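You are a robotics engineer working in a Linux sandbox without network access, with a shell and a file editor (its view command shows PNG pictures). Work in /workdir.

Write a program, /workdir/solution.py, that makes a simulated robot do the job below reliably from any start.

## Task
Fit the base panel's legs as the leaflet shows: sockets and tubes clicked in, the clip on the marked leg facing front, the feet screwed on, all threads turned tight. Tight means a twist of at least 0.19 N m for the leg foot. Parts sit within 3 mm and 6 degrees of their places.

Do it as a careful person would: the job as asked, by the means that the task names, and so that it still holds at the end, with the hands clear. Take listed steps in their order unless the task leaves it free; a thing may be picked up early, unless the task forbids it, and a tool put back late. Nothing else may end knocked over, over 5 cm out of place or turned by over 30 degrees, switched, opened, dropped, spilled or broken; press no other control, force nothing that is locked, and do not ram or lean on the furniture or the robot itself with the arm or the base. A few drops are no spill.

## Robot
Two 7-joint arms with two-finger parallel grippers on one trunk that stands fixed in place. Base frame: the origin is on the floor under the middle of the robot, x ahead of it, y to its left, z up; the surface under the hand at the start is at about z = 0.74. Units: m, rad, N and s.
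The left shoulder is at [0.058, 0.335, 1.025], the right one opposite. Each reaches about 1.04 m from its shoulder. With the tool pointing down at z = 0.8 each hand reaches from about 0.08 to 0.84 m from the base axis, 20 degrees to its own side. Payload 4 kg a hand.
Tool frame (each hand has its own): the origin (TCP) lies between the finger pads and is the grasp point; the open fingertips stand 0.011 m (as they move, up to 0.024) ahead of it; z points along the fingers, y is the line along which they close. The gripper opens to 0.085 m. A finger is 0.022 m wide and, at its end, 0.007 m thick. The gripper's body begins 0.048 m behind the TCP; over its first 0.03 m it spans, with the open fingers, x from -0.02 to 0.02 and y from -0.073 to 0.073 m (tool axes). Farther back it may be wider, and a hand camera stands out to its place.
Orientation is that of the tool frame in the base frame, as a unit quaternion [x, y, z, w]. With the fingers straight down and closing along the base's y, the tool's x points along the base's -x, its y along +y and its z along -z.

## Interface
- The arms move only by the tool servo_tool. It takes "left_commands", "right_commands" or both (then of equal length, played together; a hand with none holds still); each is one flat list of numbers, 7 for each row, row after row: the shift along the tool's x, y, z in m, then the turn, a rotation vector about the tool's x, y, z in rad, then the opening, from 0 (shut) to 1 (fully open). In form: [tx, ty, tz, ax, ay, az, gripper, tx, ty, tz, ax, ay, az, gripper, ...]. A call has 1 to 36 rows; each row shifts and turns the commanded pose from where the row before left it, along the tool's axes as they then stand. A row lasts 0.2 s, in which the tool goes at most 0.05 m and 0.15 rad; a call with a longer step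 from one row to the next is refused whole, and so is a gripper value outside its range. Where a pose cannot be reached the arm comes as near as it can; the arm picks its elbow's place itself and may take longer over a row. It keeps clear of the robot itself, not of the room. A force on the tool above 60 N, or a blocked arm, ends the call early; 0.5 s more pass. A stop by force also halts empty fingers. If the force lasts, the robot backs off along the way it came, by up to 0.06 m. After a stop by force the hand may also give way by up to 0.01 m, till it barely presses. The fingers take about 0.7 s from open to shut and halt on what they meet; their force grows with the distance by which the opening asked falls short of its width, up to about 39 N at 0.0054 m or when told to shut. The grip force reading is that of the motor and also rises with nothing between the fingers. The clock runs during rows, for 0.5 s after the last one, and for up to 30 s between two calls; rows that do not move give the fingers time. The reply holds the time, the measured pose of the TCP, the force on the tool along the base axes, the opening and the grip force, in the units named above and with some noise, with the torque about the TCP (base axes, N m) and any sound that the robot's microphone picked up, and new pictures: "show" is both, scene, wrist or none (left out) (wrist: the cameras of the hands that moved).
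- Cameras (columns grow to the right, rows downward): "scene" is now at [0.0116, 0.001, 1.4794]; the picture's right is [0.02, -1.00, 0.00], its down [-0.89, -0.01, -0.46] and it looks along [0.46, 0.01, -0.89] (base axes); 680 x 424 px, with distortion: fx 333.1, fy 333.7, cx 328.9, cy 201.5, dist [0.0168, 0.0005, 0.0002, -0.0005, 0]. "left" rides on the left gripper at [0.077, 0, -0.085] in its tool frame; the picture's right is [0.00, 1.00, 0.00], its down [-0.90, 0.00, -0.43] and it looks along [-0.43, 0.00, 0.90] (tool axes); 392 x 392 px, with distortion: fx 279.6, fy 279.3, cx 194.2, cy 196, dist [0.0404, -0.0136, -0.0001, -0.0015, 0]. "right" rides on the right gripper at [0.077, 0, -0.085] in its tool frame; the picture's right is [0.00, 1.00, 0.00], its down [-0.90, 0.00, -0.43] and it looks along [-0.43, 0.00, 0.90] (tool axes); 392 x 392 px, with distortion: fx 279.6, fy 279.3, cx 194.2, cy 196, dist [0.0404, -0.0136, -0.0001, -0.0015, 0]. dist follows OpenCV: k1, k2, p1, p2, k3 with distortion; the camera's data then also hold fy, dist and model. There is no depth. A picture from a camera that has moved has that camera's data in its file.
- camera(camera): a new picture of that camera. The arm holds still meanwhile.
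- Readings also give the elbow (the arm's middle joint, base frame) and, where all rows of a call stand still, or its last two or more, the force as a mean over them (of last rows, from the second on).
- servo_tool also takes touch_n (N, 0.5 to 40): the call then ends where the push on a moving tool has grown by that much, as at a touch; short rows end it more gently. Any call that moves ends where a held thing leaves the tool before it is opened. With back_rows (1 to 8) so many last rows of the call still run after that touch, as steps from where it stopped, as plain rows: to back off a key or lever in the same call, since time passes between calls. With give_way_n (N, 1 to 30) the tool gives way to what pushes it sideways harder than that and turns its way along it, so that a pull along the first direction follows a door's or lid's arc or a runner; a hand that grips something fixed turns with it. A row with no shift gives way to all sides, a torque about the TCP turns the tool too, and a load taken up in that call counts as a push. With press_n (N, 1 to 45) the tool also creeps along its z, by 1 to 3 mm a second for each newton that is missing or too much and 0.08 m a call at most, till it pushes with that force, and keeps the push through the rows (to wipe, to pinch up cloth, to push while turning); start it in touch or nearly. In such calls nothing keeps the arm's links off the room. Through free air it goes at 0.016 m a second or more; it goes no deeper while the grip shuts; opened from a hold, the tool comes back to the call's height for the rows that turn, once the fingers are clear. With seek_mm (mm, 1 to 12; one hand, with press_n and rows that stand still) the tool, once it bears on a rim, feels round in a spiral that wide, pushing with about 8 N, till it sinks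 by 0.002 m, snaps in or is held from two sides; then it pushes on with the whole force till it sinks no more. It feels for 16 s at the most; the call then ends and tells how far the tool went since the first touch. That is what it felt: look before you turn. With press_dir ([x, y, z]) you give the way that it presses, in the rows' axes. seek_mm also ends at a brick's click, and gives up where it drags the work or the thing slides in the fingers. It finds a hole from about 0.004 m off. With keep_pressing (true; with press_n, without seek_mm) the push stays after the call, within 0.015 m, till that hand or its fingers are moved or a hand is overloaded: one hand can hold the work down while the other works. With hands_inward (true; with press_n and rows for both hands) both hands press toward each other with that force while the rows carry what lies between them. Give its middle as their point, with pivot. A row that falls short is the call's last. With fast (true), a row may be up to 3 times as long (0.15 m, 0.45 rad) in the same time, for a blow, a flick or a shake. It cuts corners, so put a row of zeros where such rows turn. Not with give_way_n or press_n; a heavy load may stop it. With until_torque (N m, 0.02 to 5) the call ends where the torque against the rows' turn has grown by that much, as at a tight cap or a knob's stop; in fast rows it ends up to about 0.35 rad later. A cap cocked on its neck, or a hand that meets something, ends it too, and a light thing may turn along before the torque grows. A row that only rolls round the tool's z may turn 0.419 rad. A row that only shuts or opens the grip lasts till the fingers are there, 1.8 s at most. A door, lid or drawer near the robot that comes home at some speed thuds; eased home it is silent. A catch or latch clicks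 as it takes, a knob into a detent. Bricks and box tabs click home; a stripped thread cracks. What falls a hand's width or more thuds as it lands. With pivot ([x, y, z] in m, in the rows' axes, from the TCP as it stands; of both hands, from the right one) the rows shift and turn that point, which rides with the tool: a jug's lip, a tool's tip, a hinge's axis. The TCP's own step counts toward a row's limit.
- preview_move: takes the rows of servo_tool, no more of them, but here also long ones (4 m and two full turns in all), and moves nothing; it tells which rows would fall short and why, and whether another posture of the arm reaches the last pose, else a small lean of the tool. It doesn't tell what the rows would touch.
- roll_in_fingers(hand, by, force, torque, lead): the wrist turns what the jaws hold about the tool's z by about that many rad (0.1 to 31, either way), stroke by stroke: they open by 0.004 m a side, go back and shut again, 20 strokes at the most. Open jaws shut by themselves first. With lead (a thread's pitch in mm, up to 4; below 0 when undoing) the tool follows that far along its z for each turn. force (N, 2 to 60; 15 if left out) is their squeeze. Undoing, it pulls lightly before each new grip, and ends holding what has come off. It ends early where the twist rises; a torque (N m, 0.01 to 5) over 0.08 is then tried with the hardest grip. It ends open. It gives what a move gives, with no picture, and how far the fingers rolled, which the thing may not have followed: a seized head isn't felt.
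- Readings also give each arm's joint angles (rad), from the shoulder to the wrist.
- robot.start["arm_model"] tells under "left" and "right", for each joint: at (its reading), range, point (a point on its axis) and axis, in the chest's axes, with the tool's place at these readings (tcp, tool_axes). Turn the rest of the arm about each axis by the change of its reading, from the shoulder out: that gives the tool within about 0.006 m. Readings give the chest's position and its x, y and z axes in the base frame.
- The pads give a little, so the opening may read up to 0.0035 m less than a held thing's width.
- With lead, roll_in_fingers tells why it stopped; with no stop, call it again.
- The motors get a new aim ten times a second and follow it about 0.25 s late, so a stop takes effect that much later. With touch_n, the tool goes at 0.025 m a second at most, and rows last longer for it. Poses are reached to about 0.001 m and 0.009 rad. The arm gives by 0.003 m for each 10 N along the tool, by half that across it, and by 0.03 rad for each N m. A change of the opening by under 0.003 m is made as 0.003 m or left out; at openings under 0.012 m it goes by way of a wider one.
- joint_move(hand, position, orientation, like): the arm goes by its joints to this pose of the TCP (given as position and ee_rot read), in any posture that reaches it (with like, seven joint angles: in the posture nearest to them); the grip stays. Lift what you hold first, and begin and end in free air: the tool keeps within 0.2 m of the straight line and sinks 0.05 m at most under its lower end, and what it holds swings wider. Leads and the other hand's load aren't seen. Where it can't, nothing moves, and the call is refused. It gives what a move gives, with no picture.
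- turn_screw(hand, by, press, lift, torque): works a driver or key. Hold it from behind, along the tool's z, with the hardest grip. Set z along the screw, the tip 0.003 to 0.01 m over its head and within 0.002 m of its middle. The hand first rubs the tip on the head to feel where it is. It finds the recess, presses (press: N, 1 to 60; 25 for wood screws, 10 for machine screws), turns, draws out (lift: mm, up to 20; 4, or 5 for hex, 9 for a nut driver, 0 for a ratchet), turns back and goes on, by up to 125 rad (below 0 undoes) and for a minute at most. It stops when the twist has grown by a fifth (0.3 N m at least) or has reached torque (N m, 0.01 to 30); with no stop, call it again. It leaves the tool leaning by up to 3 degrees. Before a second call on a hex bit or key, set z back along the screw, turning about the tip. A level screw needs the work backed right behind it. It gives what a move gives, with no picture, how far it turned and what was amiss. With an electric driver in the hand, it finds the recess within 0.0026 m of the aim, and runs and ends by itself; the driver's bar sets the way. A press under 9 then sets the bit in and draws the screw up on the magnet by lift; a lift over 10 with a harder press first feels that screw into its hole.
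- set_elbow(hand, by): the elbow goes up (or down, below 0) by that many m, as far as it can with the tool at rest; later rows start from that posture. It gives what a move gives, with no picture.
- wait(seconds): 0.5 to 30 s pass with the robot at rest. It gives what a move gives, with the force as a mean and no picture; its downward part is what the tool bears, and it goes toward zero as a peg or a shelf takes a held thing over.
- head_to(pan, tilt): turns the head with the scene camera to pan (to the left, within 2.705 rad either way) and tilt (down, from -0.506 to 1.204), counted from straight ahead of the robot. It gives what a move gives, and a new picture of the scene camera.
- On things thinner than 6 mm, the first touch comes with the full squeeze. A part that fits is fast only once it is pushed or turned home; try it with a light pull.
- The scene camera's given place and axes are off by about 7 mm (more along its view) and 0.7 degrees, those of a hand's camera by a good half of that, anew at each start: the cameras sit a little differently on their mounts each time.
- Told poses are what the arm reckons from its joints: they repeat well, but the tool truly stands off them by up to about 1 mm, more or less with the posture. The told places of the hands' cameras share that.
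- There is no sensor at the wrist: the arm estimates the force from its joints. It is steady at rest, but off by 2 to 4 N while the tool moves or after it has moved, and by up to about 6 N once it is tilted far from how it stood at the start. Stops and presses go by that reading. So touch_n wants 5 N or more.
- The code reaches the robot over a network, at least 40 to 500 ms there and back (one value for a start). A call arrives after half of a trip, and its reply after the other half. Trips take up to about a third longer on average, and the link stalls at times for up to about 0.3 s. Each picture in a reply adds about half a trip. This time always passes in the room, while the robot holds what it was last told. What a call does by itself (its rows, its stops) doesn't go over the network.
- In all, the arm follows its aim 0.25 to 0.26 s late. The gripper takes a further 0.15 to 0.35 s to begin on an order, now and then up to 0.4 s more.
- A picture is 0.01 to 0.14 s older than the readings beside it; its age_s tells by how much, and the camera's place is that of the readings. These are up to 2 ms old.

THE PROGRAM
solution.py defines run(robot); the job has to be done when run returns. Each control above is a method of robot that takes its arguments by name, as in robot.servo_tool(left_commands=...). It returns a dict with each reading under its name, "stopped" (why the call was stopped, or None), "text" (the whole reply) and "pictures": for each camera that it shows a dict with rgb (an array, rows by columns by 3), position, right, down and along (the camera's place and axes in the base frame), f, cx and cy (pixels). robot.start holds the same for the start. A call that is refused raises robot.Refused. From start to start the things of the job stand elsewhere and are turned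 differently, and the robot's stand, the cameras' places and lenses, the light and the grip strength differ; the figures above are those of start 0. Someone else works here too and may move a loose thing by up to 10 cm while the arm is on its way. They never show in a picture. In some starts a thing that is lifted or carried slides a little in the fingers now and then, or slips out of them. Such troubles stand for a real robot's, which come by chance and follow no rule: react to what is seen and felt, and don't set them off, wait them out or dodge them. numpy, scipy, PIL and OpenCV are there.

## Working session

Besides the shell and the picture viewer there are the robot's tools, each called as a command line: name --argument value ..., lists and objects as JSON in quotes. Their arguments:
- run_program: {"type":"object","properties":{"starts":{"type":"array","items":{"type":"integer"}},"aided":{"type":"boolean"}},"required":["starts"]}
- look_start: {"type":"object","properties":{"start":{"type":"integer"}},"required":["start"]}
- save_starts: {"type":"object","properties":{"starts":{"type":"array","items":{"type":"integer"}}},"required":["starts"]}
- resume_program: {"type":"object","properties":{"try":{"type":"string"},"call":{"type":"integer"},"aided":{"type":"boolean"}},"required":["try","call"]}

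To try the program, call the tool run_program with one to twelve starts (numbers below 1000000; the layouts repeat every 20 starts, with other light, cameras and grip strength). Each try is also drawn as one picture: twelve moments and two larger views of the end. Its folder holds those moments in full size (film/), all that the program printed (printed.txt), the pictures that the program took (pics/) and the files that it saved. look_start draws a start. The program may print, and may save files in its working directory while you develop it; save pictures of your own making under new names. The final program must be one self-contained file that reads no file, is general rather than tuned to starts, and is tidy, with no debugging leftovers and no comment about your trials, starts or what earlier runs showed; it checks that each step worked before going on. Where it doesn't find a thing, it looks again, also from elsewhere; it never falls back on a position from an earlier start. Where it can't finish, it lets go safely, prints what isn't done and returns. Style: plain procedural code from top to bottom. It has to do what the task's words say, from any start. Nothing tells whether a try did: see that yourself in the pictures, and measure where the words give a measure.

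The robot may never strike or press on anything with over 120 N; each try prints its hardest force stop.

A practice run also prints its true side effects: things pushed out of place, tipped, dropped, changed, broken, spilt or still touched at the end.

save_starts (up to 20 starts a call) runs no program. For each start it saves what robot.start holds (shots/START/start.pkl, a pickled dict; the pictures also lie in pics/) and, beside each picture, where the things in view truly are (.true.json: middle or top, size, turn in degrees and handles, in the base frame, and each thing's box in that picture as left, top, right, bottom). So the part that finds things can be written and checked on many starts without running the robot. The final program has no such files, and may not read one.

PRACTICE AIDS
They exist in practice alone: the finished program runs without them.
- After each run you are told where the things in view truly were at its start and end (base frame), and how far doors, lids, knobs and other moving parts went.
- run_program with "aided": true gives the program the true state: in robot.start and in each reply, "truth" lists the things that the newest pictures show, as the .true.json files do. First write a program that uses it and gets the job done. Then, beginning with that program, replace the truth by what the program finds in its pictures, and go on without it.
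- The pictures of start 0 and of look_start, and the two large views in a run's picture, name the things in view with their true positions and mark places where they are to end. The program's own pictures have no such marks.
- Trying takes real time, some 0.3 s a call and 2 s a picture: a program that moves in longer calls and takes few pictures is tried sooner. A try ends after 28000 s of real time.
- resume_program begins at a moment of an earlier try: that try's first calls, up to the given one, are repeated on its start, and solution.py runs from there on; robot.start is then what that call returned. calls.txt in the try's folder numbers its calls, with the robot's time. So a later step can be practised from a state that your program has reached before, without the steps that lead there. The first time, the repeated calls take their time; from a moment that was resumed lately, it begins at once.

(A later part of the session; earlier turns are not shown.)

```bash
cd /workdir && ls && wc -l src/*.py && cat src/j_act.py
```

```text
build.py
dev
mont.py
pics
runs
shots
solution.py
src
src_bak1
src_bak2
src_bak3
start0
tr.py
v
  108 src/a_base.py
   79 src/b_shapes.py
  213 src/c_vision.py
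   63 src/d_panel.py
  317 src/e_find.py
  170 src/f_reach.py
  173 src/g_plan.py
  134 src/h_move.py
  284 src/i_look.py
  332 src/j_act.py
   99 src/z_run.py
 1972 total
# ---------------------------------------------------------------- taking and putting down

def shut_on(held):
    set_grip(0)
    if abs(reading("grip_width") - held["width"]) > 0.004:
        set_grip(held["width"] + held["spare"])
        raise Setback(f"the fingers have missed the {held['kind']}")
    state["held"] = held


def close_on(kind, grasp):
    """Comes down on a part from above its grasp pose and shuts the fingers on it."""
    if np.dot((1, 0.05), apart(shift(z=APPROACH) @ grasp["tool"], state["aim"])) > 0.015:
        go(shift(z=APPROACH) @ grasp["tool"])
    set_grip(grasp["width"] + grasp["spare"])
    slide(shift(z=0.045) @ grasp["tool"])
    slide(shift(z=0.03) @ grasp["tool"])
    if slide(grasp["tool"], 0.005, touch_n=8) and apart(grasp["tool"], tool_pose())[0] > 0.004:
        raise Setback(f"the fingers have met something on their way to the {kind}")
    shut_on(dict(grasp, kind=kind))
    state["held"]["grip"] = inv(tool_pose()) @ grasp["tool"] @ grasp["grip"]


def let_go():
    width, state["held"] = state["held"]["width"], None
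    set_grip(width + SPARE_OPENING)


def take(part, legs, grasp):
    """Looks at a part from the side and from above, lifts it and sees how it sits in the fingers."""
    def regrasp(near):
        found = choose_grasp(part, legs, [state["hand"]], near)
        if found is None:
            raise Setback(f"the {kind} can't be gripped where it is")
        return found

    kind = part["kind"]
    use_hand(grasp["hand"])
    if kind == "tube" and np.sin(tilt(part["pose"])) > 0.7:
        axis = np.arctan2(part["pose"][1, 2], part["pose"][0, 2])
        views = looks_at([(middle_of(part), (axis, axis + np.pi), 45, 0.24)])
    else:
        views = looks_at([(middle_of(part), lean_and_twist(grasp["tool"])[1] + np.radians((-80, 80)), 30)])
    views = views or [look_at(middle_of(part), np.radians(np.arange(0, 360, 45)))]
    part = locate(part, views)
    if kind == "tube" and not way_round(views[0], part):
        views += looks_at([(middle_of(part), lean_and_twist(state["aim"])[1] + np.pi, 45, 0.24)])
        part = locate(part, views)
    grasp = regrasp(None)
    go(shift(z=APPROACH) @ grasp["tool"])
    views.append(look())
    part = locate(part, views)
    grasp = regrasp(grasp["tool"])
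    close_on(kind, grasp)
    state["loose"] = [other for other in state["loose"] if other is not part]
    lift(0.1 if kind == "socket" else APPROACH, 0.015)
    view = look()
    see_grip(view)
    if kind == "socket" and tilt(part["pose"]) < 0.1:
        see_pegs(view, part["pose"])


def put_down():
    """Lays the held part on a free spot, as upright and as handy for the next grasp as may be."""
    held, others = state["held"], known_parts()
    poses, costs = restings(held["kind"], held, free_spots(state["hand"], others), others)
    if not np.isfinite(costs.min()):
        raise Setback(f"there is no place to put the {held['kind']} down")
    pose = poses[costs.argmin()]
    tool = pose @ inv(held["grip"])
    go(shift(z=0.04) @ tool)
    slide(shift(z=0.012) @ tool)
    slide(shift(z=-0.004) @ tool, 0.003, touch_n=6)
    state["loose"].append(dict(kind=held["kind"], pose=pose, merit=1, odds=1, views=0, examined=tilt(pose) < 0.01))
    let_go()
    lift(APPROACH)


def lay_aside(part):
    """Lifts a part that has just been seen and puts it down elsewhere."""
    grasp = choose_grasp(part, [], list(SIDE))
    if grasp is None:
        raise Setback(f"the {part['kind']} can't be laid aside")
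    use_hand(grasp["hand"])
    close_on(part["kind"], grasp)
    lift(APPROACH, 0.015)
    see_grip(look())
    put_down()


# ---------------------------------------------------------------- setting parts on their legs

# How far above its seat a part may seem to stand when it has found its way in.
ENTERED = {"socket": 0.006, "tube": 0.012, "clip": 0.05, "foot": 0.019}


def height_over(home):
    return (tool_pose() @ state["held"]["grip"])[2, 3] - home[2, 3]


def press(force, rows, **options):
    """Pushes the held part straight down with this force."""
    play([state["aim"]] * rows, press_n=force, press_dir=(state["aim"][:3, :3].T @ -UP).tolist(), **options)


def hover(leg, twist):
    """Brings the held part above and beside its leg, to where the hand's camera sees past it."""
    kind = state["held"]["kind"]
    mouth = shift(z=MOUTH_HEIGHT[kind]) @ seat(kind, leg)
    tool = mouth @ spin(twist) @ inv(state["held"]["grip"])
    ahead = unit(tool[:3, 0] * (1, 1, 0))
    offsets = block((-0.05, -0.03, 0, 0.04), (0, -0.05, 0.05), (0.03, 0.05, 0.08, 0.12))
    tools = frame(pos=offsets @ [ahead, np.cross(UP, ahead), UP]) @ tool
    marks = np.vstack([apply(mouth, disc(0.022, 0)), apply(seat("socket", leg), disc(0.035, 0))])[::3]
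    go(easiest(tools, 8 * norm(offsets, axis=1) - 4 * share_in_sight(tools, marks, balls_now()), balls_now()))


def is_in(home):
    return state["clicked"] or height_over(home) < ENTERED[state["held"]["kind"]]


def lower(home, tool):
    """Lowers the held part onto its seat from just over the mouth, with a light push if it catches on the rim."""
    kind = state["held"]["kind"]
    lowest = shift(z=CLIP_DROP if kind == "clip" else -0.003) @ tool
    slide(shift(z=MOUTH_HEIGHT[kind] + 0.005) @ tool)
    slide(lowest, 0.003, touch_n=7)
    if not is_in(home):
        press(12, 6)
    if kind == "clip" and CLIP_DROP + 0.003 < height_over(home) < MOUTH_HEIGHT[kind] - 0.004:
        slide(shift(z=lowest[2, 3] - state["aim"][2, 3]) @ state["aim"], 0.003, touch_n=12)


def set_in(leg, twist, feel_round):
    """Sets the held part on its leg, turned by the twist. Returns whether it has found its way in.

    A part that catches is aimed anew if it has slid in the fingers or the panel has moved.
    """
    held, tried = state["held"], None
    kind, mouth = held["kind"], MOUTH_HEIGHT[held["kind"]]
    for _ in range(3):
        hover(leg, twist)
        view = look()
        see_grip(view)
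        home = see_seat(view, kind, leg)
        tool = home @ spin(twist) @ inv(held["grip"])
        if tried is not None and np.dot((1, 0.03), apart(tried, tool)) < 0.002:
            break
        go(shift(z=mouth + 0.016) @ tool)
        state["clicked"], tried = False, tool
        lower(home, tool)
        if feel_round and not is_in(home):
            press(12, 6, seek_mm=3)
        if is_in(home):
            return True
        lift(mouth + HOVER - height_over(home), 0.01)
    return False


def bring_to_leg(legs):
    """Sets the held part on the handiest of these legs, or puts it down if it can't go to any as it is held."""
    held = state["held"]
    kind = held["kind"]
    for attempt in range(5):
        if kind == "socket" and attempt:
            held["grip"] = held["grip"] @ spin(np.pi / 2)  # its hidden pegs may stand the other way
        cost, leg, twist = min((cost + 0.5 * (leg != held["leg"]), leg, twist)
                               for leg in legs for twist, cost in zip(*fittings(kind, leg, held)))
        if held["leg"] is None or not np.isfinite(cost):
            put_down()
            return
        held["leg"] = leg
        if set_in(leg, twist, feel_round=attempt > 1):
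            state["fitted"][kind, leg], state["pending"] = shift(z=ENTRY_HEIGHT[kind]), (kind, leg)
            return
    raise Setback(f"the {kind} does not go in")


def see_standing(view, kind, leg):
    """The offset from its seat in which the part stands on this leg. One that is gone counts as loose again."""
    offset = standing(view, kind, leg)
    if offset is None:
        inward = heading(state["panel"]) + np.arctan2(-LEGS[leg][1], -LEGS[leg][0])  # with the panel behind the part
        view = look_at(apply(seat(kind, leg), [MIDDLE[kind]])[0], inward + np.radians((-25, 25)), 35)
        offset = standing(view, kind, leg)
    if offset is None:
        del state["fitted"][kind, leg]
        state["pending"] = None
        raise Setback(f"the {kind} is not on its leg")
    return offset


def grip_standing(kind, leg):
    """Takes hold of the part that stands on this leg; of any but the clip with the fingers straight down."""
    part = dict(kind=kind, pose=seat(kind, leg) @ state["fitted"][kind, leg])
    others = [other for other in known_parts() if (other["kind"], other.get("leg")) != (kind, leg)]
    options = [grasp for grasp in grasps(part, SIDE, others)
               if kind == "clip" or (grasp["fits"] and slant(grasp["tool"]) < 0.02)]
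    if not options:
        raise Setback(f"the {kind} can't be gripped on its leg")
    grasp = min(options, key=lambda grasp: grasp["cost"] + (grasp["hand"] != state["hand"])
                + 0.05 * apart(state["aim"], grasp["tool"])[1])
    use_hand(grasp["hand"])
    go(shift(z=APPROACH) @ grasp["tool"])
    view = look()
    home = see_seat(view, kind, leg)
    offset = see_standing(view, kind, leg)
    if kind == "clip" or abs(offset - state["fitted"][kind, leg])[2, 3] > 0.003:
        state["fitted"][kind, leg] = offset
    if kind == "tube" and way_round(view, dict(part, pose=home @ offset)) < 0:
        del state["fitted"][kind, leg]
        state["pending"] = None
        lay_aside(dict(part, pose=turned_over(part)))
        raise Setback("the tube stood upside down in its socket")
    close_on(kind, dict(grasp, tool=home @ state["fitted"][kind, leg] @ inv(grasp["grip"])))


# ---------------------------------------------------------------- making parts fast

TIGHT = 0.5  # N m; 0.19 are asked for, and the reading may be off by 0.3
SLOW_TURN = 2.6  # the last part of the thread, in rad, is turned slowly


def click_home():
    """Presses the held part down, harder and harder, till it is heard to click."""
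    for force in (30, 45):
        if not state["clicked"]:
            press(force, 10)
    if not state["clicked"]:
        slide(shift(z=-0.003) @ state["aim"], 0.001)
    press(3, 10)
    if not state["clicked"]:
        raise Setback(f"the {state['held']['kind']} has not clicked in")


def wrist_roll():
    return SIDE[state["hand"]] * reading("joint angles")[6]


def roll_room(direction, limit):
    """How far the hand can roll about the leg till its wrist is at this limit or the furniture is in the way."""
    angles = np.arange(0, 1.08 * (limit - direction * wrist_roll()), 0.05)
    blocked = clearance(hand_balls(FULL_OPENING), state["aim"] @ spin(direction * angles), state["furniture"]) < 0.008
    return max(angles[~np.maximum.accumulate(blocked)], default=0.0)


def roll_tool(angle, step, **options):
    """Rolls the tool clockwise, following the thread if it holds the foot. Returns why it stopped early, or None."""
    angles = np.linspace(0, angle, int(abs(angle) / step) + 2)[1:]
    lead = np.outer(angles * THREAD_LEAD * bool(state["held"]), UP)
    return play(state["aim"] @ spin(angles) @ frame(pos=lead), **options)


def feels_tight(idle):
    """Turns on in tiny steps and tells whether the twist climbs, or stays, well over its idle reading."""
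    twists = [0.0] * 3
    for _ in range(7):
        play([state["aim"] @ spin(0.012)])
        twists.append(reading("moment")[2] - idle)
        if twists[-1] > TIGHT + 0.2 or min(twists[-4:]) > TIGHT:
            return True
    return False


def screw_home(leg):
    """Turns the held foot in, stroke by stroke and slowly at the end, till it is tight."""
    held, idle = state["held"], [reading("moment")[2]]
    to_go = state["fitted"]["foot", leg][2, 3] / THREAD_LEAD
    for _ in range(60):
        fast = to_go > SLOW_TURN + 0.1
        limit = 2.3 if fast else 1.7
        if roll_room(1, limit) < (1.0 if fast else 0.3):
            let_go()
            roll_tool(-roll_room(-1, limit), 0.4)
            shut_on(held)
        angle, before = min(roll_room(1, limit), to_go - SLOW_TURN if fast else 0.5), wrist_roll()
        if fast:
            stopped = roll_tool(angle, 0.14, until_torque=0.9)
        else:
            stopped = roll_tool(angle, 0.015, until_torque=0.45, press_n=8)
        to_go -= wrist_roll() - before if stopped else angle
        state["fitted"]["foot", leg] = shift(z=max(to_go, 0) * THREAD_LEAD)
        if (stopped or reading("moment")[2] - np.median(idle) > TIGHT) and feels_tight(np.median(idle)):
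            if to_go < 2 * np.pi:
                return
            roll_tool(before - wrist_roll() - 0.3, 0.1)
            raise Setback("the foot has jammed in its thread")
        idle.append(reading("moment")[2])
    raise Setback("the foot has not come tight")


def make_fast(kind, leg):
    """Brings the part that stands on this leg home, lets go of it and looks at the result."""
    askew = {"clip": np.inf, "foot": 0.05}.get(kind, 0.25)
    if state["held"] and slant(state["aim"]) > askew and not state["clicked"]:
        let_go()
        lift(APPROACH)
    if not state["held"]:
        grip_standing(kind, leg)
    if kind == "foot":
        screw_home(leg)
    elif kind == "clip":
        grip = state["held"]["grip"]
        slide(state["aim"] @ grip @ inv(state["fitted"][kind, leg]) @ inv(grip), 0.002, touch_n=7)
    else:
        click_home()
    state["fitted"][kind, leg] = np.eye(4)
    state.update(pending=(kind, leg) if kind == "clip" else None, clicked=False)
    let_go()
    lift(APPROACH + 0.02)
    view = look()
    track_panel(view)
    offset = see_standing(view, kind, leg) if kind == "clip" else standing(view, kind, leg)
    if kind in ("clip", "foot") and offset is not None and (offset[2, 3] > 0.004 or abs(heading(offset)) > 0.05):
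        state["fitted"][kind, leg], state["pending"] = offset, (kind, leg)
        raise Setback(f"the {kind} is not home")
    state["pending"] = None


def check_clip():
    """Looks whether the clip, which sits loosely on its leg, still faces the front after the work on the feet."""
    leg = state["marked"]
    plate = apply(seat("clip", leg), [(0, -0.03, 0.02)])[0]
    use_hand("left" if plate[1] > 0 else "right")
    for bearings in ((90, 0, 180), (0, 180)):
        view = look_at(plate, heading(state["panel"]) + np.radians(bearings), 35)
        track_panel(view)
        offset = standing(view, "clip", leg)
        if offset is not None:
            if abs(heading(offset)) > 0.07:
                state["fitted"]["clip", leg], state["pending"] = offset, ("clip", leg)
            return
```

```bash
cd /workdir && cat src/i_look.py src/z_run.py
```

```text
# ---------------------------------------------------------------- looking

SEARCH_PLACES = [(0.3, 0.5), (0.58, 0.5), (0.62, 0.3), (0.3, 0.3), (0.3, 0.08), (0.52, 0.08)]


def look():
    hand = state["hand"]
    return make_view(hand, call("camera", camera=hand)["pictures"][hand], tool_pose(), float(reading("grip_width")))


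def look_over_table():
    park()
    return make_view("scene", call("camera", camera="scene")["pictures"]["scene"])


def look_at(target, bearings, dip=25, distance=0.22):
    """A view of the target along one of these bearings, about that many degrees off the vertical."""
    options = block(np.atleast_1d(bearings), np.radians((0, -20, 20, -45, 45)), np.radians((0, -10, 10)))
    options = np.vstack([np.c_[options, np.full(len(options), extra)] for extra in (0, 0.05)])
    bearing, swerve, nod, extra = options.T
    tools = (shift(*target) @ spin(bearing + swerve) @ pitch(np.arctan2(-SIGHT[0], SIGHT[2]) - np.radians(dip) - nod)
             @ frame(DOWN, (0, 0, 0)) @ frame(pos=-LENS - np.outer(distance + extra, SIGHT)))
    sight = [(*LENS + SIGHT * along, 0.002) for along in np.arange(0.04, distance - 0.075, 0.02)]
    costs = 2 * np.abs(swerve) + 3 * np.abs(nod) + 8 * extra + 0.15 * apart(state["aim"], tools)[1]
    go(easiest(tools, costs, np.vstack([balls_now(), sight])))
    return look()


def looks_at(viewpoints):
    """The views from those of these viewpoints that the hand can get to."""
    views = []
    for viewpoint in viewpoints:
        with suppress(Setback):
            views.append(look_at(*viewpoint))
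    return views


def sweep(places):
    side = SIDE[state["hand"]]
    return looks_at(((x, y, state["table"] + 0.02), np.radians(70) * side, 15, 0.36) for x, y in places)


def find_panel(scene):
    """Finds the panel in a picture of the scene camera; a panel that has not moved keeps its finer pose."""
    guess = guess_panel(scene)
    if state["panel"] is not None:
        options = [state["panel"]] + ([] if guess is None else [guess])
        options = [fit_panel([scene], option, 0.01, (10, 6, 3, 2, 1.5)) for option in options]
        pose = max(options, key=lambda option: option[1])[0]
        if np.dot((1, 0.15), apart(pose, state["panel"])) > 0.003:
            state["panel"] = pose
    elif guess is not None:
        state["panel"] = fit_pose([scene], panel_faces(), guess, [0.02, 0.02, 0, 0, 0, 0.1])[0]


def map_table(scene, views=()):
    leaflet = find_leaflet(scene)
    state["furniture"] = [leaflet] if leaflet else []
    state["top"], cartons = find_table(scene)
    state["furniture"] += cartons
    update_parts([scene, *views])
    state["boards"] = find_boards(scene)


def first_survey():
    """Finds the panel and the parts, and with the panel as a gauge, how the three cameras sit on their mounts."""
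    for pan, nod in ((0, 1.05), (0, 0.85), (0.4, 1.0), (-0.4, 1.0)):
        call("head_to", pan=pan, tilt=nod)
        scene = look_over_table()
        find_panel(scene)
        if state["panel"] is not None:
            break
    else:
        raise Setback("the panel is not in sight")
    map_table(scene)
    middle, gauges, views = state["panel"][:3, 3], [scene], []
    sides = [np.sign(middle_of(part)[1]) for part in loose_parts("socket")]
    for hand in sorted(SIDE, key=lambda hand: sides.count(SIDE[hand])):
        use_hand(hand)
        side = SIDE[hand]
        views += sweep((x, middle[1] + 0.35 * side) for x in (0.33, 0.55))
        corner = min(apply(state["panel"], LEGS), key=lambda leg: norm(leg[:2] - (0.36, 0.12 * side)))
        close_ups = [(corner, np.radians(bearing) * side, dip) for bearing, dip in ((190, 25), (100, 35), (10, 25))]
        gauges += looks_at([(middle, np.radians(90) * side, 10, 0.4)] + close_ups)
    share = calibrate([masked(view, parts_mask(view, state["loose"], 8)) for view in gauges])
    state["marked"] = marked_leg(gauges[::-1])
    if share < 0.4 or state["marked"] is None or len(state["mounts"]) < 3:
        state.update(mounts={}, marked=None, loose=[])
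        raise Setback("the pictures of the panel don't agree")
    map_table(scene, views + gauges[1:])
    for part in state["loose"]:
        part["examined"] = part["views"] > 1


def examine(kind, point):
    """Looks at a place from all sides and finds out how a part of this kind lies there."""
    use_hand("left" if point[1] > 0 else "right")
    views = looks_at((point, np.radians(bearing) * SIDE[state["hand"]], 30, 0.25) for bearing in (-60, 30, 120, 210))
    update_parts(views)
    near = [part for part in state["loose"]
            if norm(middle_of(part) - point) < 0.05 and (part["kind"] == kind or part["merit"] < 0.8)]
    if len(views) > 1:
        state["loose"] = [part for part in state["loose"] if not any(part is other for other in near)]
        views = [masked(clear_of_furniture(view), parts_mask(view, known_parts(), 1)) for view in views]
        guesses = [refit(guess, views, [], LEANING) for guess in near + leaning_guesses(kind, views, point)]
        adopt([dict(guess, examined=True) for guess in guesses if guess is not None], views)


def examine_new(kind):
    """Examines the parts of this kind that have not been seen from several sides since they came to lie there."""
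    for place in [middle_of(part) for part in loose_parts(kind) if not part.get("examined")]:
        examine(kind, place)


def unexplained_places(scene, kind):
    """Where something shows that is not accounted for and may be a part of this kind."""
    height, scene = state["table"] + 0.025, clear_of_furniture(scene)
    top = top_view(clear_of(scene, [panel_box()] * (kind == "clip")), height, CELL, [TINT[kind]])
    sure = [part for part in known_parts() if part.get("merit", 1) > 0.8 or part["kind"] == kind]
    pixels = patches(masked(top, parts_mask(top, sure, 1)), TINT[kind], 0.014 if kind == "clip" else 0.022)
    places = [unproject(top, pixel, height) for pixel in pixels]
    places += [middle_of(guess) for guess in clip_guesses(scene, 1)] if kind == "clip" else []
    return [place for place in places if covers(state["top"], place)]


def survey(kind, thorough):
    """Looks the table over again; if asked, or if a part of this kind is missing, from the hands too."""
    scene = look_over_table()
    find_panel(scene)
    for leg in open_legs(kind) if kind != "socket" and not state["held"] else []:
        offset = standing(scene, kind, leg)
        if offset is not None and state["pending"] is None:
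            state["fitted"][kind, leg], state["pending"] = offset, (kind, leg)
    map_table(scene)
    if state["held"] or state["pending"]:
        return
    for part in loose_parts(kind) if thorough else []:
        part["examined"] = False
    examine_new(kind)
    for place in unexplained_places(scene, kind):
        if len(loose_parts(kind)) < unfitted(kind):
            examine(kind, place)
    for hand, side in SIDE.items():
        if thorough or len(loose_parts(kind)) < unfitted(kind):
            use_hand(hand)
            update_parts([scene, *sweep((x, y * side) for x, y in SEARCH_PLACES)])


def fit_panel(views, pose, spread, reaches):
    """Fits the panel's place on the table to its marks and the parts on it.

    Also returns how many points of their outlines fit, and how many are in sight.
    """
    def moved(steps):
        return nudge(pose, np.r_[steps[:2], 0, 0, 0, steps[2]], pose[:3, 3])

    def seen(steps, view):
        return inv(camera_pose(view)) @ moved(steps)

    parts = [dict(part, pose=pose @ inv(state["panel"]) @ part["pose"]) for part in fitted_parts()]
    legs = black_solids(parts, pose)
    sightings = []
    for view in views:
        view = masked(view, parts_mask(view, state["loose"] + held_parts(view), 4))
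        sightings += [(masked(view, parts_mask(view, parts, 4)), panel_faces(), partial(seen, view=view)),
                      (view, [("black", legs)], partial(seen, view=view))]
    steps, share, count = fit_outlines(sightings, (spread, spread, 6 * spread), reaches)
    in_sight = sum(len(outline(view, solids, place(steps))[0])
                   for view, faces, place in sightings for _, solids in faces)
    return moved(steps), count * ramp(share, 0.2, 0.5), in_sight


def black_solids(parts, pose):
    """The solids of the black parts that show above the panel, in the frame of this pose."""
    return [apply(inv(pose) @ part["pose"], solid) for part in parts if part["kind"] != "clip"
            for solid in SOLIDS[part["kind"]] if solid[:, 2].min() >= 0]


def track_panel(view):
    """Follows the panel, which lies loose and shifts a little as it is worked on."""
    near = fit_panel([view], state["panel"], 0.002, (4, 3, 2, 1.5))
    far = fit_panel([view], state["panel"], 0.01, (24, 16, 10, 6, 3, 2, 1.5))
    pose, count, in_sight = far if far[1] > 1.1 * near[1] else near
    if near[2] > 30 and count < 0.5 * in_sight:
        raise Setback("the panel is not where it was")
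    if count > 30:
        state["panel"] = pose


def standing(view, kind, leg):
    """The offset from its seat in which this kind of part stands on this leg, or None if the view shows none."""
    home, offset = seat(kind, leg), state["fitted"].get((kind, leg), shift(z=ENTRY_HEIGHT[kind]))
    bare = (kind, "socket") if kind == "clip" else (kind,)
    others = [part for part in known_parts() if part.get("leg") != leg or part["kind"] not in bare]
    spread = (0.0004, 0.0004, 0.005, 0.005, 0.005, 0.1 if kind == "clip" else 0.01)
    part = refit(dict(kind=kind, pose=home @ offset), [view], others, spread)
    if part is None or part["merit"] < 0.55:
        return None
    offset = inv(home) @ part["pose"]
    return shift(z=offset[2, 3]) @ spin(heading(offset) * (kind == "clip"))


def see_seat(view, kind, leg):
    """The seat of this kind of part on this leg, measured on what is there to take it."""
    track_panel(view)
    others = [part for part in known_parts() if part.get("leg") != leg or part["kind"] == "clip"]
    view, home = masked(view, parts_mask(view, others + held_parts(view), 4)), seat(kind, leg)
    solids = black_solids([part for part in fitted_parts() if part["leg"] == leg], home)
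    solids = solids or [disc(0.005, 0, x) for x in (-PEG_X, PEG_X)]
    return fit_pose([view], [("black", solids)], home, (0.001, 0.001, 0, 0, 0, 0), (3, 2, 1.5))[0]


def held_parts(view):
    held = state["held"]
    return [dict(kind=held["kind"], pose=view["tool"] @ held["grip"])] if held and view["tool"] is not None else []


def see_grip(view):
    """Measures how the held part sits in the fingers; it may have slid or turned."""
    held, tool = state["held"], view["tool"]
    kind = held["kind"]
    view = masked(view, parts_mask(view, [part for part in known_parts() if part["kind"] != "clip"], 2))
    pads = np.array([0.0, 0.0, 0.008])
    spread = np.array([0.001, 0.0003, 0.001, 0.005, 0.015, 0.005 if kind == "clip" else 0.05])

    def fit(slip, looseness, reaches):
        start = tool @ nudge(held["grip"], slip, pads)
        return fit_pose([view], faces_of(kind, start), start, spread * (looseness, 1, looseness, 1, looseness, 1),
                        reaches, tool[:3, :3], apply(inv(start) @ tool, [pads])[0])

    slips = np.diag([0.006, 0, 0.008, 0, 0.15, 0.1 * (kind == "socket")])
    slips = np.unique(np.vstack([slips, -slips]), axis=0)
    still = fit(np.zeros(6), 1, (6, 4, 3, 2, 1.5))
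    slid = max((fit(slip, 5, (10, 8, 6, 4, 3, 2, 1.5)) for slip in slips), key=lambda found: found[2])
    pose, _, count = slid if slid[2] > 1.2 * still[2] else still
    if count > 15:
        held["grip"] = inv(tool) @ pose


def way_round(view, part):
    """1 if the view shows the tube's open end where its pose has it, -1 if it is the other way round, else 0."""
    eye = camera_pose(view)[:3, 3]
    end = 0.1 * (apply(inv(part["pose"]), [eye])[0, 2] > 0.05)
    sight = eye - apply(part["pose"], [(0, 0, end)])[0]
    in_front = [other for other in known_parts()
                if norm(middle_of(other) - eye) < norm(sight) + 0.02 and spacing(other, part) > 0.02]
    view = masked(view, parts_mask(view, in_front, 1))
    rings = lathe((0.003, end), (0.007, end)), disc(0.0137, end)
    bore, rim = (project(view, apply(part["pose"], points)) for points in rings)
    bore, rim = (-sample(view["black"], pixels[~is_hidden(view, pixels)]) for pixels in (bore, rim))
    if np.sign(end - 0.05) * unit(sight) @ part["pose"][:3, 2] < 0.3 or len(bore) < 60 or len(rim) < 20:
        return 0
    return 1 if (np.percentile(bore, 25) < 0.55 * np.percentile(rim, 30)) == (end > 0) else -1


def locate(part, views):
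    """The loose part as these views show it, if it still stands about where it stood."""
    update_parts(views)
    found = min(loose_parts(part["kind"]), key=lambda other: spacing(other, part), default=None)
    if found is not None and spacing(found, part) < 0.04:
        others = [other for other in known_parts() if other is not found]
        spread = (0.003, 0.003, 0.002, 0.04, 0.04, 0.1) if len(views) > 1 else RESTING
        found.update(refit(found, views, others, spread) or {})
        check = refit(found, views[-1:], others, (0.0005, 0.0005, 0.0005, 0.005, 0.005, 0.005))
        if check is not None and check["merit"] > 0.5:
            if part["kind"] == "tube" and sum(way_round(view, found) for view in views) < 0:
                found["pose"] = turned_over(found)
            return found
    raise Setback(f"the {part['kind']} is not where it was")


def see_pegs(view, place):
    """Sets the held socket's pegs, and those of its neighbours, along the holes that it has left in its board."""
    def darkness(pose):
        holes = project(view, apply(pose, np.vstack([disc(0.002, 0, x) for x in (-PEG_X, PEG_X)])))
        return np.median(sample(view["black"], holes))

    if darkness(place @ spin(np.pi / 2)) > darkness(place) + 0.1:
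        place, state["held"]["grip"] = place @ spin(np.pi / 2), state["held"]["grip"] @ spin(np.pi / 2)
    for part in loose_parts("socket"):
        if tilt(part["pose"]) < 0.1 and abs(wrap(heading(part["pose"]) - heading(place), np.pi)) > np.pi / 4:
            part["pose"] = part["pose"] @ spin(np.pi / 2)


# ---------------------------------------------------------------- the job

def make_room(kind):
    """Moves a loose part aside that lies close to one of this kind, so that the fingers get at that."""
    pairs = [(spacing(other, part), other)
             for part in loose_parts(kind) for other in state["loose"] if other is not part]
    for distance, part in sorted(pairs, key=lambda pair: pair[0]):
        grasp = choose_grasp(part, [], list(SIDE)) if distance < 0.09 else None
        if grasp is not None:
            take(part, [], grasp)
            put_down()
            return
    raise Setback(f"no {kind} is in sight and in reach")


def fit_next(kind):
    """Takes one more part of this kind to a leg; those that lie awkwardly go first, while there is a choice of legs."""
    examine_new(kind)
    legs = open_legs(kind)
    plans = [(choose_grasp(part, legs, list(SIDE)), part) for part in loose_parts(kind)]
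    plans = [(grasp["total"] - 6 * (grasp["leg"] is not None and tilt(part["pose"]) > 0.5), grasp, part)
             for grasp, part in plans if grasp is not None]
    if not plans:
        make_room(kind)
        return
    _, grasp, part = min(plans, key=lambda plan: plan[0])
    state["failed"].append(grasp["tool"])
    take(part, legs, grasp)
    state["failed"].pop()
    bring_to_leg(legs)


def back_off():
    """Gets the working hand clear after a setback; a part that stands on its leg is left there."""
    if state["hand"]:
        if state["held"] and state["pending"]:
            let_go()
        elif not state["held"] and state["opening"] == 0:
            set_grip(0.065)
        lift(APPROACH if state["aim"][2, 3] < SAFE_HEIGHT - APPROACH else 0)


def empty_hand():
    if state["held"]:
        use_hand(state["held"]["hand"])
        put_down()


def undone():
    """The kinds of the parts that are not yet fast, in the leaflet's order."""
    return [kind for kind in COUNT for _ in range(unfitted(kind) + (kind in (state["pending"] or ())))]


def work():
    """Fits one part after another; after a setback it looks the table over and goes on from what it sees."""
    setbacks, upset = 0, False
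    for _ in range(100):
        if not undone() or setbacks > 9:
            break
        kind = undone()[0]
        try:
            if upset:
                back_off()
            if state["marked"] is None:
                first_survey()
            elif upset:
                survey(kind, thorough=setbacks % 3 == 2)
                empty_hand()
            upset = False
            if state["pending"] is None:
                fit_next(kind)
            if state["pending"] is not None:
                make_fast(*state["pending"])
                setbacks = 0
            if not undone():
                check_clip()
        except Setback as setback:
            print(f"Setback: {setback}.")
            setbacks, upset = setbacks + 1, True


def run(robot):
    state.update(robot=robot, reading=dict(robot.start), chest=np.array(robot.start["chest position"]), table=0.74,
                 mounts={}, casts={}, panel=None, top=None, marked=None, furniture=[], boards=[], loose=[],
                 fitted={}, pending=None, failed=[], hand=None, held=None, opening=FULL_OPENING, clicked=False)
    for hand in SIDE:
        state["hand"] = hand
        state["aim"] = tool_pose()
        slide(shift(-0.08, 0, SAFE_HEIGHT - state["aim"][2, 3]) @ state["aim"])
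        swing_to(PARKED)
    state["hand"] = None

    work()

    for step in (back_off, empty_hand, park):
        with suppress(Setback):
            step()
    missing = ", ".join(f"{undone().count(kind)} x {kind}" for kind in COUNT if kind in undone())
    print(f"Not fitted: {missing}." if missing else "All sockets, tubes, the clip and the feet are fitted.")
```

```bash
cd /workdir && cat src/a_base.py src/b_shapes.py src/c_vision.py
```

```text
"""Fits the legs of a base panel: sockets, tubes, clip and feet, in the leaflet's order.

Every part has its own frame, with the origin at the end that goes in first and z along its axis,
pointing up once the part is fitted. Poses are 4 x 4 matrices in the base frame, lengths are in m.
"""
import itertools
from contextlib import suppress
from functools import partial

import cv2
import numpy as np
from numpy.lib.stride_tricks import sliding_window_view
from numpy.linalg import inv, norm
from scipy.ndimage import gaussian_filter1d, map_coordinates
from scipy.spatial.transform import Rotation

SIDE = {"left": 1, "right": -1}
UP = np.array([0.0, 0.0, 1.0])
DOWN = np.diag([-1.0, 1.0, -1.0])

# All that the program knows of the robot and the table; run() fills it.
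state = {}


class Setback(Exception):
    """A step has not worked; the job goes on after a new look at the table."""


# ---------------------------------------------------------------- geometry

def unit(vector):
    vector = np.asarray(vector, float)
    return vector / np.maximum(norm(vector, axis=-1, keepdims=True), 1e-12)


def turn(vector):
    return Rotation.from_rotvec(vector).as_matrix()


def rotvec(matrix):
    return Rotation.from_matrix(matrix).as_rotvec()


def frame(rot=np.eye(3), pos=(0, 0, 0)):
    rot, pos = np.asarray(rot, float), np.asarray(pos, float)
    pose = np.zeros(np.broadcast_shapes(rot.shape[:-2], pos.shape[:-1]) + (4, 4))
    pose[..., :3, :3], pose[..., :3, 3], pose[..., 3, 3] = rot, pos, 1
    return pose


def shift(x=0.0, y=0.0, z=0.0):
    return frame(pos=(x, y, z))


def spin(angle):
    return frame(turn(np.multiply.outer(angle, UP)))


def pitch(angle):
    return frame(turn(np.multiply.outer(angle, [0.0, 1.0, 0.0])))


def apply(pose, points):
    return np.asarray(points) @ np.swapaxes(pose[..., :3, :3], -1, -2) + pose[..., None, :3, 3]


def nudge(pose, step, centre):
    """The pose shifted by step[:3] and turned about the centre by step[3:]."""
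    rot = cv2.Rodrigues(np.array(step[3:], float))[0]
    return frame(rot, centre + step[:3] - rot @ centre) @ pose


def heading(pose):
    return np.arctan2(pose[1, 0], pose[0, 0])


def tilt(pose):
    return np.arccos(np.clip(pose[2, 2], -1, 1))


def slant(tools):
    """How far the fingers point away from straight down."""
    return np.arccos(np.clip(-tools[..., 2, 2], -1, 1))


def apart(first, second):
    """The distance and the angle between two poses."""
    step = inv(first) @ second
    return norm(step[..., :3, 3], axis=-1), norm(rotvec(step[..., :3, :3]), axis=-1)


def wrap(angle, period=2 * np.pi):
    return (angle + period / 2) % period - period / 2


def disc(radius, z, x=0.0, y=0.0):
    angle = np.linspace(0, 2 * np.pi, 48, endpoint=False)
    return np.c_[x + radius * np.cos(angle), y + radius * np.sin(angle), np.full(48, z)]


def lathe(*profile):
    return np.vstack([disc(radius, z) for radius, z in profile])


def block(xs, ys, zs):
    return np.array(list(itertools.product(xs, ys, zs)), float)


# ---------------------------------------------------------------- the things

PANEL_HALF = np.array([0.182, 0.14])
PANEL_THICKNESS = 0.018
LEGS = [np.array([x, y, 0.0]) for y in (0.09, -0.09) for x in (-0.135, 0.135)]
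PEG_X = 0.016
ARROW = np.array([[-0.022, -0.11, 0], [0.022, -0.11, 0], [0, -0.134, 0]])
LABEL = block((-0.055, 0.055), (-0.01, 0.05), (0,))
PANEL_RIM = np.array([p for p in block(np.linspace(-1, 1, 9), np.linspace(-1, 1, 7), (0,)) if np.abs(p).max() == 1])

RIB = np.vstack([block((-half, half), (-0.001, 0.001), (z,)) for half, z in ((0.0335, 0.004), (0.021, 0.017))])
PEGS = [lathe((0.0047, -0.01), (0.0047, 0)) + (x, 0, 0) for x in (-PEG_X, PEG_X)]

# Each part as convex solids.
SOLIDS = {
    "socket": [block((-0.028, 0.028), (-0.028, 0.028), (0, 0.0038)), lathe((0.021, 0.004), (0.021, 0.027)),
               apply(spin(np.pi / 4), RIB), apply(spin(-np.pi / 4), RIB)] + PEGS,
    "tube": [lathe((0.015, 0), (0.0161, 0.001), (0.0161, 0.099), (0.015, 0.1))],
    "clip": [lathe((0.0204, 0), (0.0204, 0.018)), block((-0.007, 0.007), (-0.037, -0.019), (0, 0.018)),
             block((-0.022, 0.022), (-0.0399, -0.0362), (0, 0.022))],
    "foot": [lathe((0.009, 0.0005), (0.0103, 0.003), (0.0103, 0.022)), lathe((0.0175, 0.022), (0.0175, 0.042)),
             lathe((0.017, 0.041), (0.029, 0.0438), (0.029, 0.047), (0.0285, 0.048))],
}
CLIP_BORE = 0.017
TINT = {"socket": "dark", "tube": "dark", "clip": "pale", "foot": "dark"}  # the picture layer that each part fills
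MIDDLE = {"socket": (0, 0, 0.011), "tube": (0, 0, 0.05), "clip": (0, -0.008, 0.01), "foot": (0, 0, 0.03)}
SEAT_HEIGHT = {"socket": 0.0, "tube": 0.005, "clip": 0.028, "foot": 0.083}
ENTRY_HEIGHT = {"socket": 0.002, "tube": 0.002, "clip": 0.0, "foot": 0.016}  # over the seat, till it is made fast
THREAD_LEAD = 0.004 / (2 * np.pi)
COUNT = {"socket": 4, "tube": 4, "clip": 1, "foot": 4}

# The ways a part comes to rest: its roll and pitch, the headings that look different (degrees), and
# how readily that way is believed.
RESTS = {
    "socket": [(0, 0, range(0, 90, 10), 1), (180, 0, range(0, 90, 15), 0.85),
               (105, 0, range(0, 360, 20), 0.85), (22, 0, range(0, 360, 20), 0.85)],
    "tube": [(0, 0, [0], 1), (0, 90, range(0, 180, 12), 1)],
    "clip": [(0, 0, range(0, 360, 15), 1)],
    "foot": [(0, 0, [0], 1), (0, 180, [0], 0.9), (0, 67, range(0, 360, 20), 1)],
}

BOARD_HALF = 0.078
BOARD_PITCH = 0.085
BOARD_HOLES = block((-0.5, 0.5), (-0.5, 0.5), (0,)) * BOARD_PITCH
LEAFLET_FACE = np.array([[x, y, z] for x, z in ((-0.0965, 0), (0, 0.265)) for y in (-0.21, 0.21)])


def faces_of(kind, pose=np.eye(4)):
    """What outlines a part in a picture: pairs of a picture layer and the solids that stand out in it."""
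    if kind != "clip":
        return [("black", SOLIDS[kind])]
    if abs(pose[2, 2]) < 0.6:
        return [("pale", SOLIDS[kind])]
    pick = np.max if pose[2, 2] > 0 else np.min
    tops = [solid[solid[:, 2] == pick(solid[:, 2])] for solid in SOLIDS["clip"]]
    return [("white", tops), ("not white", [disc(CLIP_BORE, tops[0][0, 2])])]


def panel_faces():
    holes = [disc(0.005, 0, leg[0] + x, leg[1]) for leg in LEGS for x in (-PEG_X, PEG_X)]
    return [("white", [PANEL_RIM * np.r_[PANEL_HALF, 0]]), ("white", [LABEL]), ("not white", [ARROW]), ("black", holes)]


def fingertip(width):
    """How far the fingertips stand ahead of the grasp point at this opening."""
    return np.interp(width, (0, 0.033, 0.042, 0.058, 0.072, 0.085), (0.024, 0.023, 0.022, 0.019, 0.0155, 0.011))


def finger_solids(width):
    y, z = width / 2, fingertip(width)
    pad = block((-0.011, 0.011), (y, y + 0.0075), (z - 0.0375, z))
    link = np.vstack([block((-0.008, 0.008), (y + 0.004, y + 0.009), (z - 0.006,)),
                      block((-0.0135, 0.0135), (y, y + 0.015), (z - 0.035,)),
                      block((-0.02, 0.02), (y - 0.004, y + 0.016), (z - 0.05,))])
    knuckle = np.vstack([block((-0.02, 0.02), (y, y + 0.016), (z - 0.04,)),
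                         block((-0.02, 0.02), (0.012, y + 0.025), (-0.06,))])
    return [solid * (1, side, 1) for solid in (pad, link, knuckle) for side in (1, -1)]


# ---------------------------------------------------------------- pictures

WOOD = np.array([1.0, 0.862, 0.658], np.float32)
WORK_AREA = np.array([[0.08, -0.76], [1.0, 0.76]])


def ramp(value, zero, one):
    return np.clip((value - zero) / (one - zero), 0, 1)


def make_view(name, picture, tool=None, width=None):
    """A picture made ready for measuring: undistorted, balanced in colour and with the fingers masked."""
    lens = np.array([[picture["f"], 0, picture["cx"]], [0, picture.get("fy", picture["f"]), picture["cy"]], [0, 0, 1]])
    height, columns = picture["rgb"].shape[:2]
    maps = cv2.initUndistortRectifyMap(lens, np.array(picture.get("dist", [0.0] * 5), float), None, lens,
                                       (columns, height), cv2.CV_32FC1)
    rgb = cv2.remap(picture["rgb"].astype(np.float32), *maps, cv2.INTER_CUBIC, borderMode=cv2.BORDER_REPLICATE)
    rgb = cv2.GaussianBlur(rgb, (0, 0), 0.6)
    axes = Rotation.from_matrix(np.transpose([picture["right"], picture["down"], picture["along"]])).as_matrix()
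    view = dict(name=name, lens=lens, told=frame(axes, picture["position"]), size=(height, columns),
                tool=tool, width=width)
    view["hidden"] = (maps[0] < 2) | (maps[0] > columns - 3) | (maps[1] < 2) | (maps[1] > height - 3)
    if tool is not None:
        view["hidden"] |= silhouette(view, finger_solids(width), tool, 3 if name in state["mounts"] else 12)

    pixels = rgb[~view["hidden"]][::7]
    if name not in state["casts"]:
        warmth = pixels @ (1, 1, -2)
        wood = np.median(pixels[warmth > 0.6 * np.percentile(warmth, 95)], axis=0)
        state["casts"][name] = wood / wood[0] / WOOD
    pixels = pixels / state["casts"][name]
    lit = pixels[pixels[:, 0] > 0.55 * np.percentile(pixels[:, 0], 90)]
    gain = np.median(np.where(lit[:, 2] > 0.85 * lit[:, 0], lit[:, 0] / 0.85, lit[:, 0]))
    red, green, blue = cv2.split(rgb / (state["casts"][name] * gain).astype(np.float32))
    dark = ramp(red + 1.5 * np.maximum(red - blue, 0), 0.72, 0.52)
    view.update({"red": red, "green": green, "blue": blue, "dark": dark,
                 "pale": ramp((blue + 0.03) / (red + 0.03), 0.74, 0.9) * (1 - dark),
                 "black": -(red + green) / 2, "white": blue, "not white": -blue})
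    return view


def camera_pose(view):
    return view["told"] @ state["mounts"].get(view["name"], np.eye(4))


def pinhole(view, points):
    return points[..., :2] / np.maximum(points[..., 2:], 0.01) * view["lens"].diagonal()[:2] + view["lens"][:2, 2]


def project(view, points):
    return pinhole(view, apply(inv(camera_pose(view)), points))


def unproject(view, pixels, height):
    """Where the rays through these pixels meet a level plane."""
    flat = (np.asarray(pixels, float) - view["lens"][:2, 2]) / view["lens"].diagonal()[:2]
    pose = camera_pose(view)
    rays = np.concatenate([flat, np.ones_like(flat[..., :1])], axis=-1) @ pose[:3, :3].T
    return pose[:3, 3] + rays * (height - pose[2, 3]) / np.minimum(rays[..., 2:], -1e-3)


def sample(layer, pixels, outside=0.0, order=1):
    layer = layer.view(np.uint8) if layer.dtype == bool else layer
    return map_coordinates(layer, [pixels[..., 1], pixels[..., 0]], order=order, cval=outside)


def is_hidden(view, pixels):
    return sample(view["hidden"], pixels, outside=1, order=0) > 0


def fill_hulls(size, clouds):
    mask = np.zeros(size, np.uint8)
    for cloud in clouds:
        cv2.fillConvexPoly(mask, cv2.convexHull(np.round(np.clip(cloud, -5000, 5000) * 8).astype(np.int32)), 1, shift=3)
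    return mask


def widen(mask, margin):
    kernel = cv2.getStructuringElement(cv2.MORPH_ELLIPSE, (2 * margin + 1, 2 * margin + 1))
    return cv2.dilate(mask.astype(np.uint8), kernel) > 0


def silhouette(view, solids, pose, margin=0):
    relative = inv(camera_pose(view)) @ pose
    clouds = [apply(relative, solid) for solid in solids]
    return widen(fill_hulls(view["size"], [pinhole(view, c) for c in clouds if c[:, 2].max() > 0.03]), margin)


def masked(view, mask):
    return dict(view, hidden=view["hidden"] | mask)


def top_view(view, height, cell, layers):
    """The view as its camera would see it if it looked straight down, with cells of this size at that height."""
    eye = camera_pose(view)[:3, 3]
    focal = (eye[2] - height) / cell
    column, row = (eye[0] - WORK_AREA[0, 0]) / cell, (WORK_AREA[1, 1] - eye[1]) / cell
    lens = np.array([[focal, 0, column], [0, focal, row], [0, 0, 1]])
    size = tuple(((WORK_AREA[1] - WORK_AREA[0]) / cell).astype(int)[::-1])
    top = dict(name=None, lens=lens, told=frame(np.diag([1.0, -1.0, -1.0]), eye), size=size)
    pixels = project(view, unproject(top, np.dstack(np.indices(size)[::-1]), height))
    top.update({layer: sample(view[layer], pixels) for layer in layers}, hidden=is_hidden(view, pixels))
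    return top


def blobs(mask):
    """Middle and pixel count of each patch of a mask."""
    _, _, stats, middles = cv2.connectedComponentsWithStats(mask.astype(np.uint8))
    return list(zip(middles[1:], stats[1:, cv2.CC_STAT_AREA]))


# ---------------------------------------------------------------- fitting outlines to edges

def outline(view, solids, relative):
    """Points on the visible outline of the solids (their own frame), with outward normals in the picture."""
    points, normals, clouds = [], [], []
    for solid in solids:
        solid = solid[apply(relative, solid)[:, 2] > 0.03]
        if len(solid) < 3:
            continue
        cloud = pinhole(view, apply(relative, solid))
        clouds.append(cloud)
        hull = cv2.convexHull(cloud.astype(np.float32), returnPoints=False).ravel()
        after = np.roll(hull, -1)
        sides = cloud[after] - cloud[hull]
        lengths = norm(sides, axis=1)
        ends = np.cumsum(lengths)
        stride = min(np.clip(ends[-1] / 250, 2.5, 12), ends[-1] / 12)
        marks = np.arange(stride / 2, ends[-1], stride)
        side = np.searchsorted(ends, marks)
        share = 1 - (ends[side] - marks) / lengths[side]
        points.append(solid[hull[side]] + share[:, None] * (solid[after[side]] - solid[hull[side]]))
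        normals.append(unit(sides[side]) @ ((0, -1), (1, 0)))
    if not points:
        return np.zeros((0, 3)), np.zeros((0, 2))
    points, normals = np.vstack(points), np.vstack(normals)
    pixels = pinhole(view, apply(relative, points))
    keep = ~(is_hidden(view, pixels + 2 * normals) | is_hidden(view, pixels - normals))
    if len(solids) > 1:
        keep &= sample(fill_hulls(view["size"], clouds), pixels + 2 * normals, order=0) == 0
    return points[keep], normals[keep]


def find_edges(view, layer, pixels, normals, reach):
    """For each outline point, how far along its normal the layer falls off, and how clear that edge is."""
    offsets = np.arange(-reach - 2, reach + 2.01, 0.5)
    probes = pixels[:, None] + offsets[:, None] * normals[:, None]
    image = view["dark"] * 0.5 + view["black"] * 0.3 if layer == "black" and reach > 3 else view[layer]
    slope = -2 * gaussian_filter1d(sample(image, probes), 1.2, axis=1, order=1, mode="nearest")
    peaks = (slope[:, 1:-1] >= slope[:, :-2]) & (slope[:, 1:-1] >= slope[:, 2:]) & ~is_hidden(view, probes[:, 1:-1])
    merit = peaks * np.minimum(slope[:, 1:-1], 0.2) * np.exp(-(offsets[1:-1] / (reach + 0.5)) ** 2)
    best, rows = merit.argmax(axis=1) + 1, np.arange(len(pixels))
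    before, at, after = slope[rows, best - 1], slope[rows, best], slope[rows, best + 1]
    fine = np.clip(0.5 * (after - before) / np.maximum(2 * at - before - after, 1e-6), -1, 1)
    return offsets[best] + 0.5 * fine, ramp(at, 0.015, 0.06) * (np.abs(offsets[best]) <= reach)


def fit_outlines(sightings, spread, reaches):
    """Finds the steps that lay outlines on the edges in pictures.

    A sighting is a view, faces and a function that gives their pose in that camera from the steps. spread
    tells how far each step is expected to go, reaches how many pixels from the outline edges are sought
    in each round. Returns the steps, the share of the visible outline that lies on edges, and how many
    of its points do.
    """
    spread = np.asarray(spread, float)
    steps, share, count = np.zeros(len(spread)), 0.0, 0
    for reach in reaches:
        slopes, gaps, weights = [], [], []
        for view, faces, place in sightings:
            relative = place(steps)
            varied = np.array([place(steps + 1e-3 * spread * axis) for axis in np.eye(len(spread))])
            for layer, solids in faces:
                points, normals = outline(view, solids, relative)
                if len(points):
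                    pixels = pinhole(view, apply(relative, points))
                    gap, clear = find_edges(view, layer, pixels, normals, reach)
                    slopes.append(((pinhole(view, apply(varied, points)) - pixels) * normals).sum(axis=-1).T * 1e3)
                    gaps.append(gap)
                    weights.append(clear)
        if not gaps:
            return steps, 0.0, 0
        slope, gap, clear = np.vstack(slopes), np.concatenate(gaps), np.concatenate(weights)
        change = np.zeros(len(spread))
        for tolerance in np.array([1.0, 0.5, 0.35, 0.35]) * reach:
            weight = clear / (1 + ((gap - slope @ change) / tolerance) ** 2) ** 2 / (0.4 * reach) ** 2
            change = np.linalg.solve((slope.T * weight) @ slope + np.eye(len(spread)),
                                     (slope.T * weight) @ gap - steps / np.maximum(spread, 1e-12))
        steps = steps + change * spread
        close = (clear > 0.3) * np.exp(-((gap - slope @ change) / 1.3) ** 2)
        share, count = close.mean(), close.sum()
    return steps, share, count


def fit_pose(views, faces, pose, spread, reaches=(10, 6, 3, 2, 1.5), axes=np.eye(3), centre=(0, 0, 0)):
    """Fits a pose by shifts along and turns about the given axes, which pass through a point of the thing.

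    Where there are several views, each may stand off its told place a little.
    """
    pivot = apply(pose, [centre])[0]
    slack = [0.003 if view["tool"] is None else 0.0004 for view in views for _ in range(3)] if len(views) > 1 else []

    def moved(steps):
        return nudge(pose, np.r_[axes @ steps[:3], axes @ steps[3:6]], pivot)

    def seen(steps, camera, number):
        return shift(*steps[6 + 3 * number:][:3]) @ camera @ moved(steps)

    sightings = [(view, faces, partial(seen, camera=inv(camera_pose(view)), number=n)) for n, view in enumerate(views)]
    steps, share, count = fit_outlines(sightings, list(spread) + slack, reaches)
    return moved(steps), share, count
```

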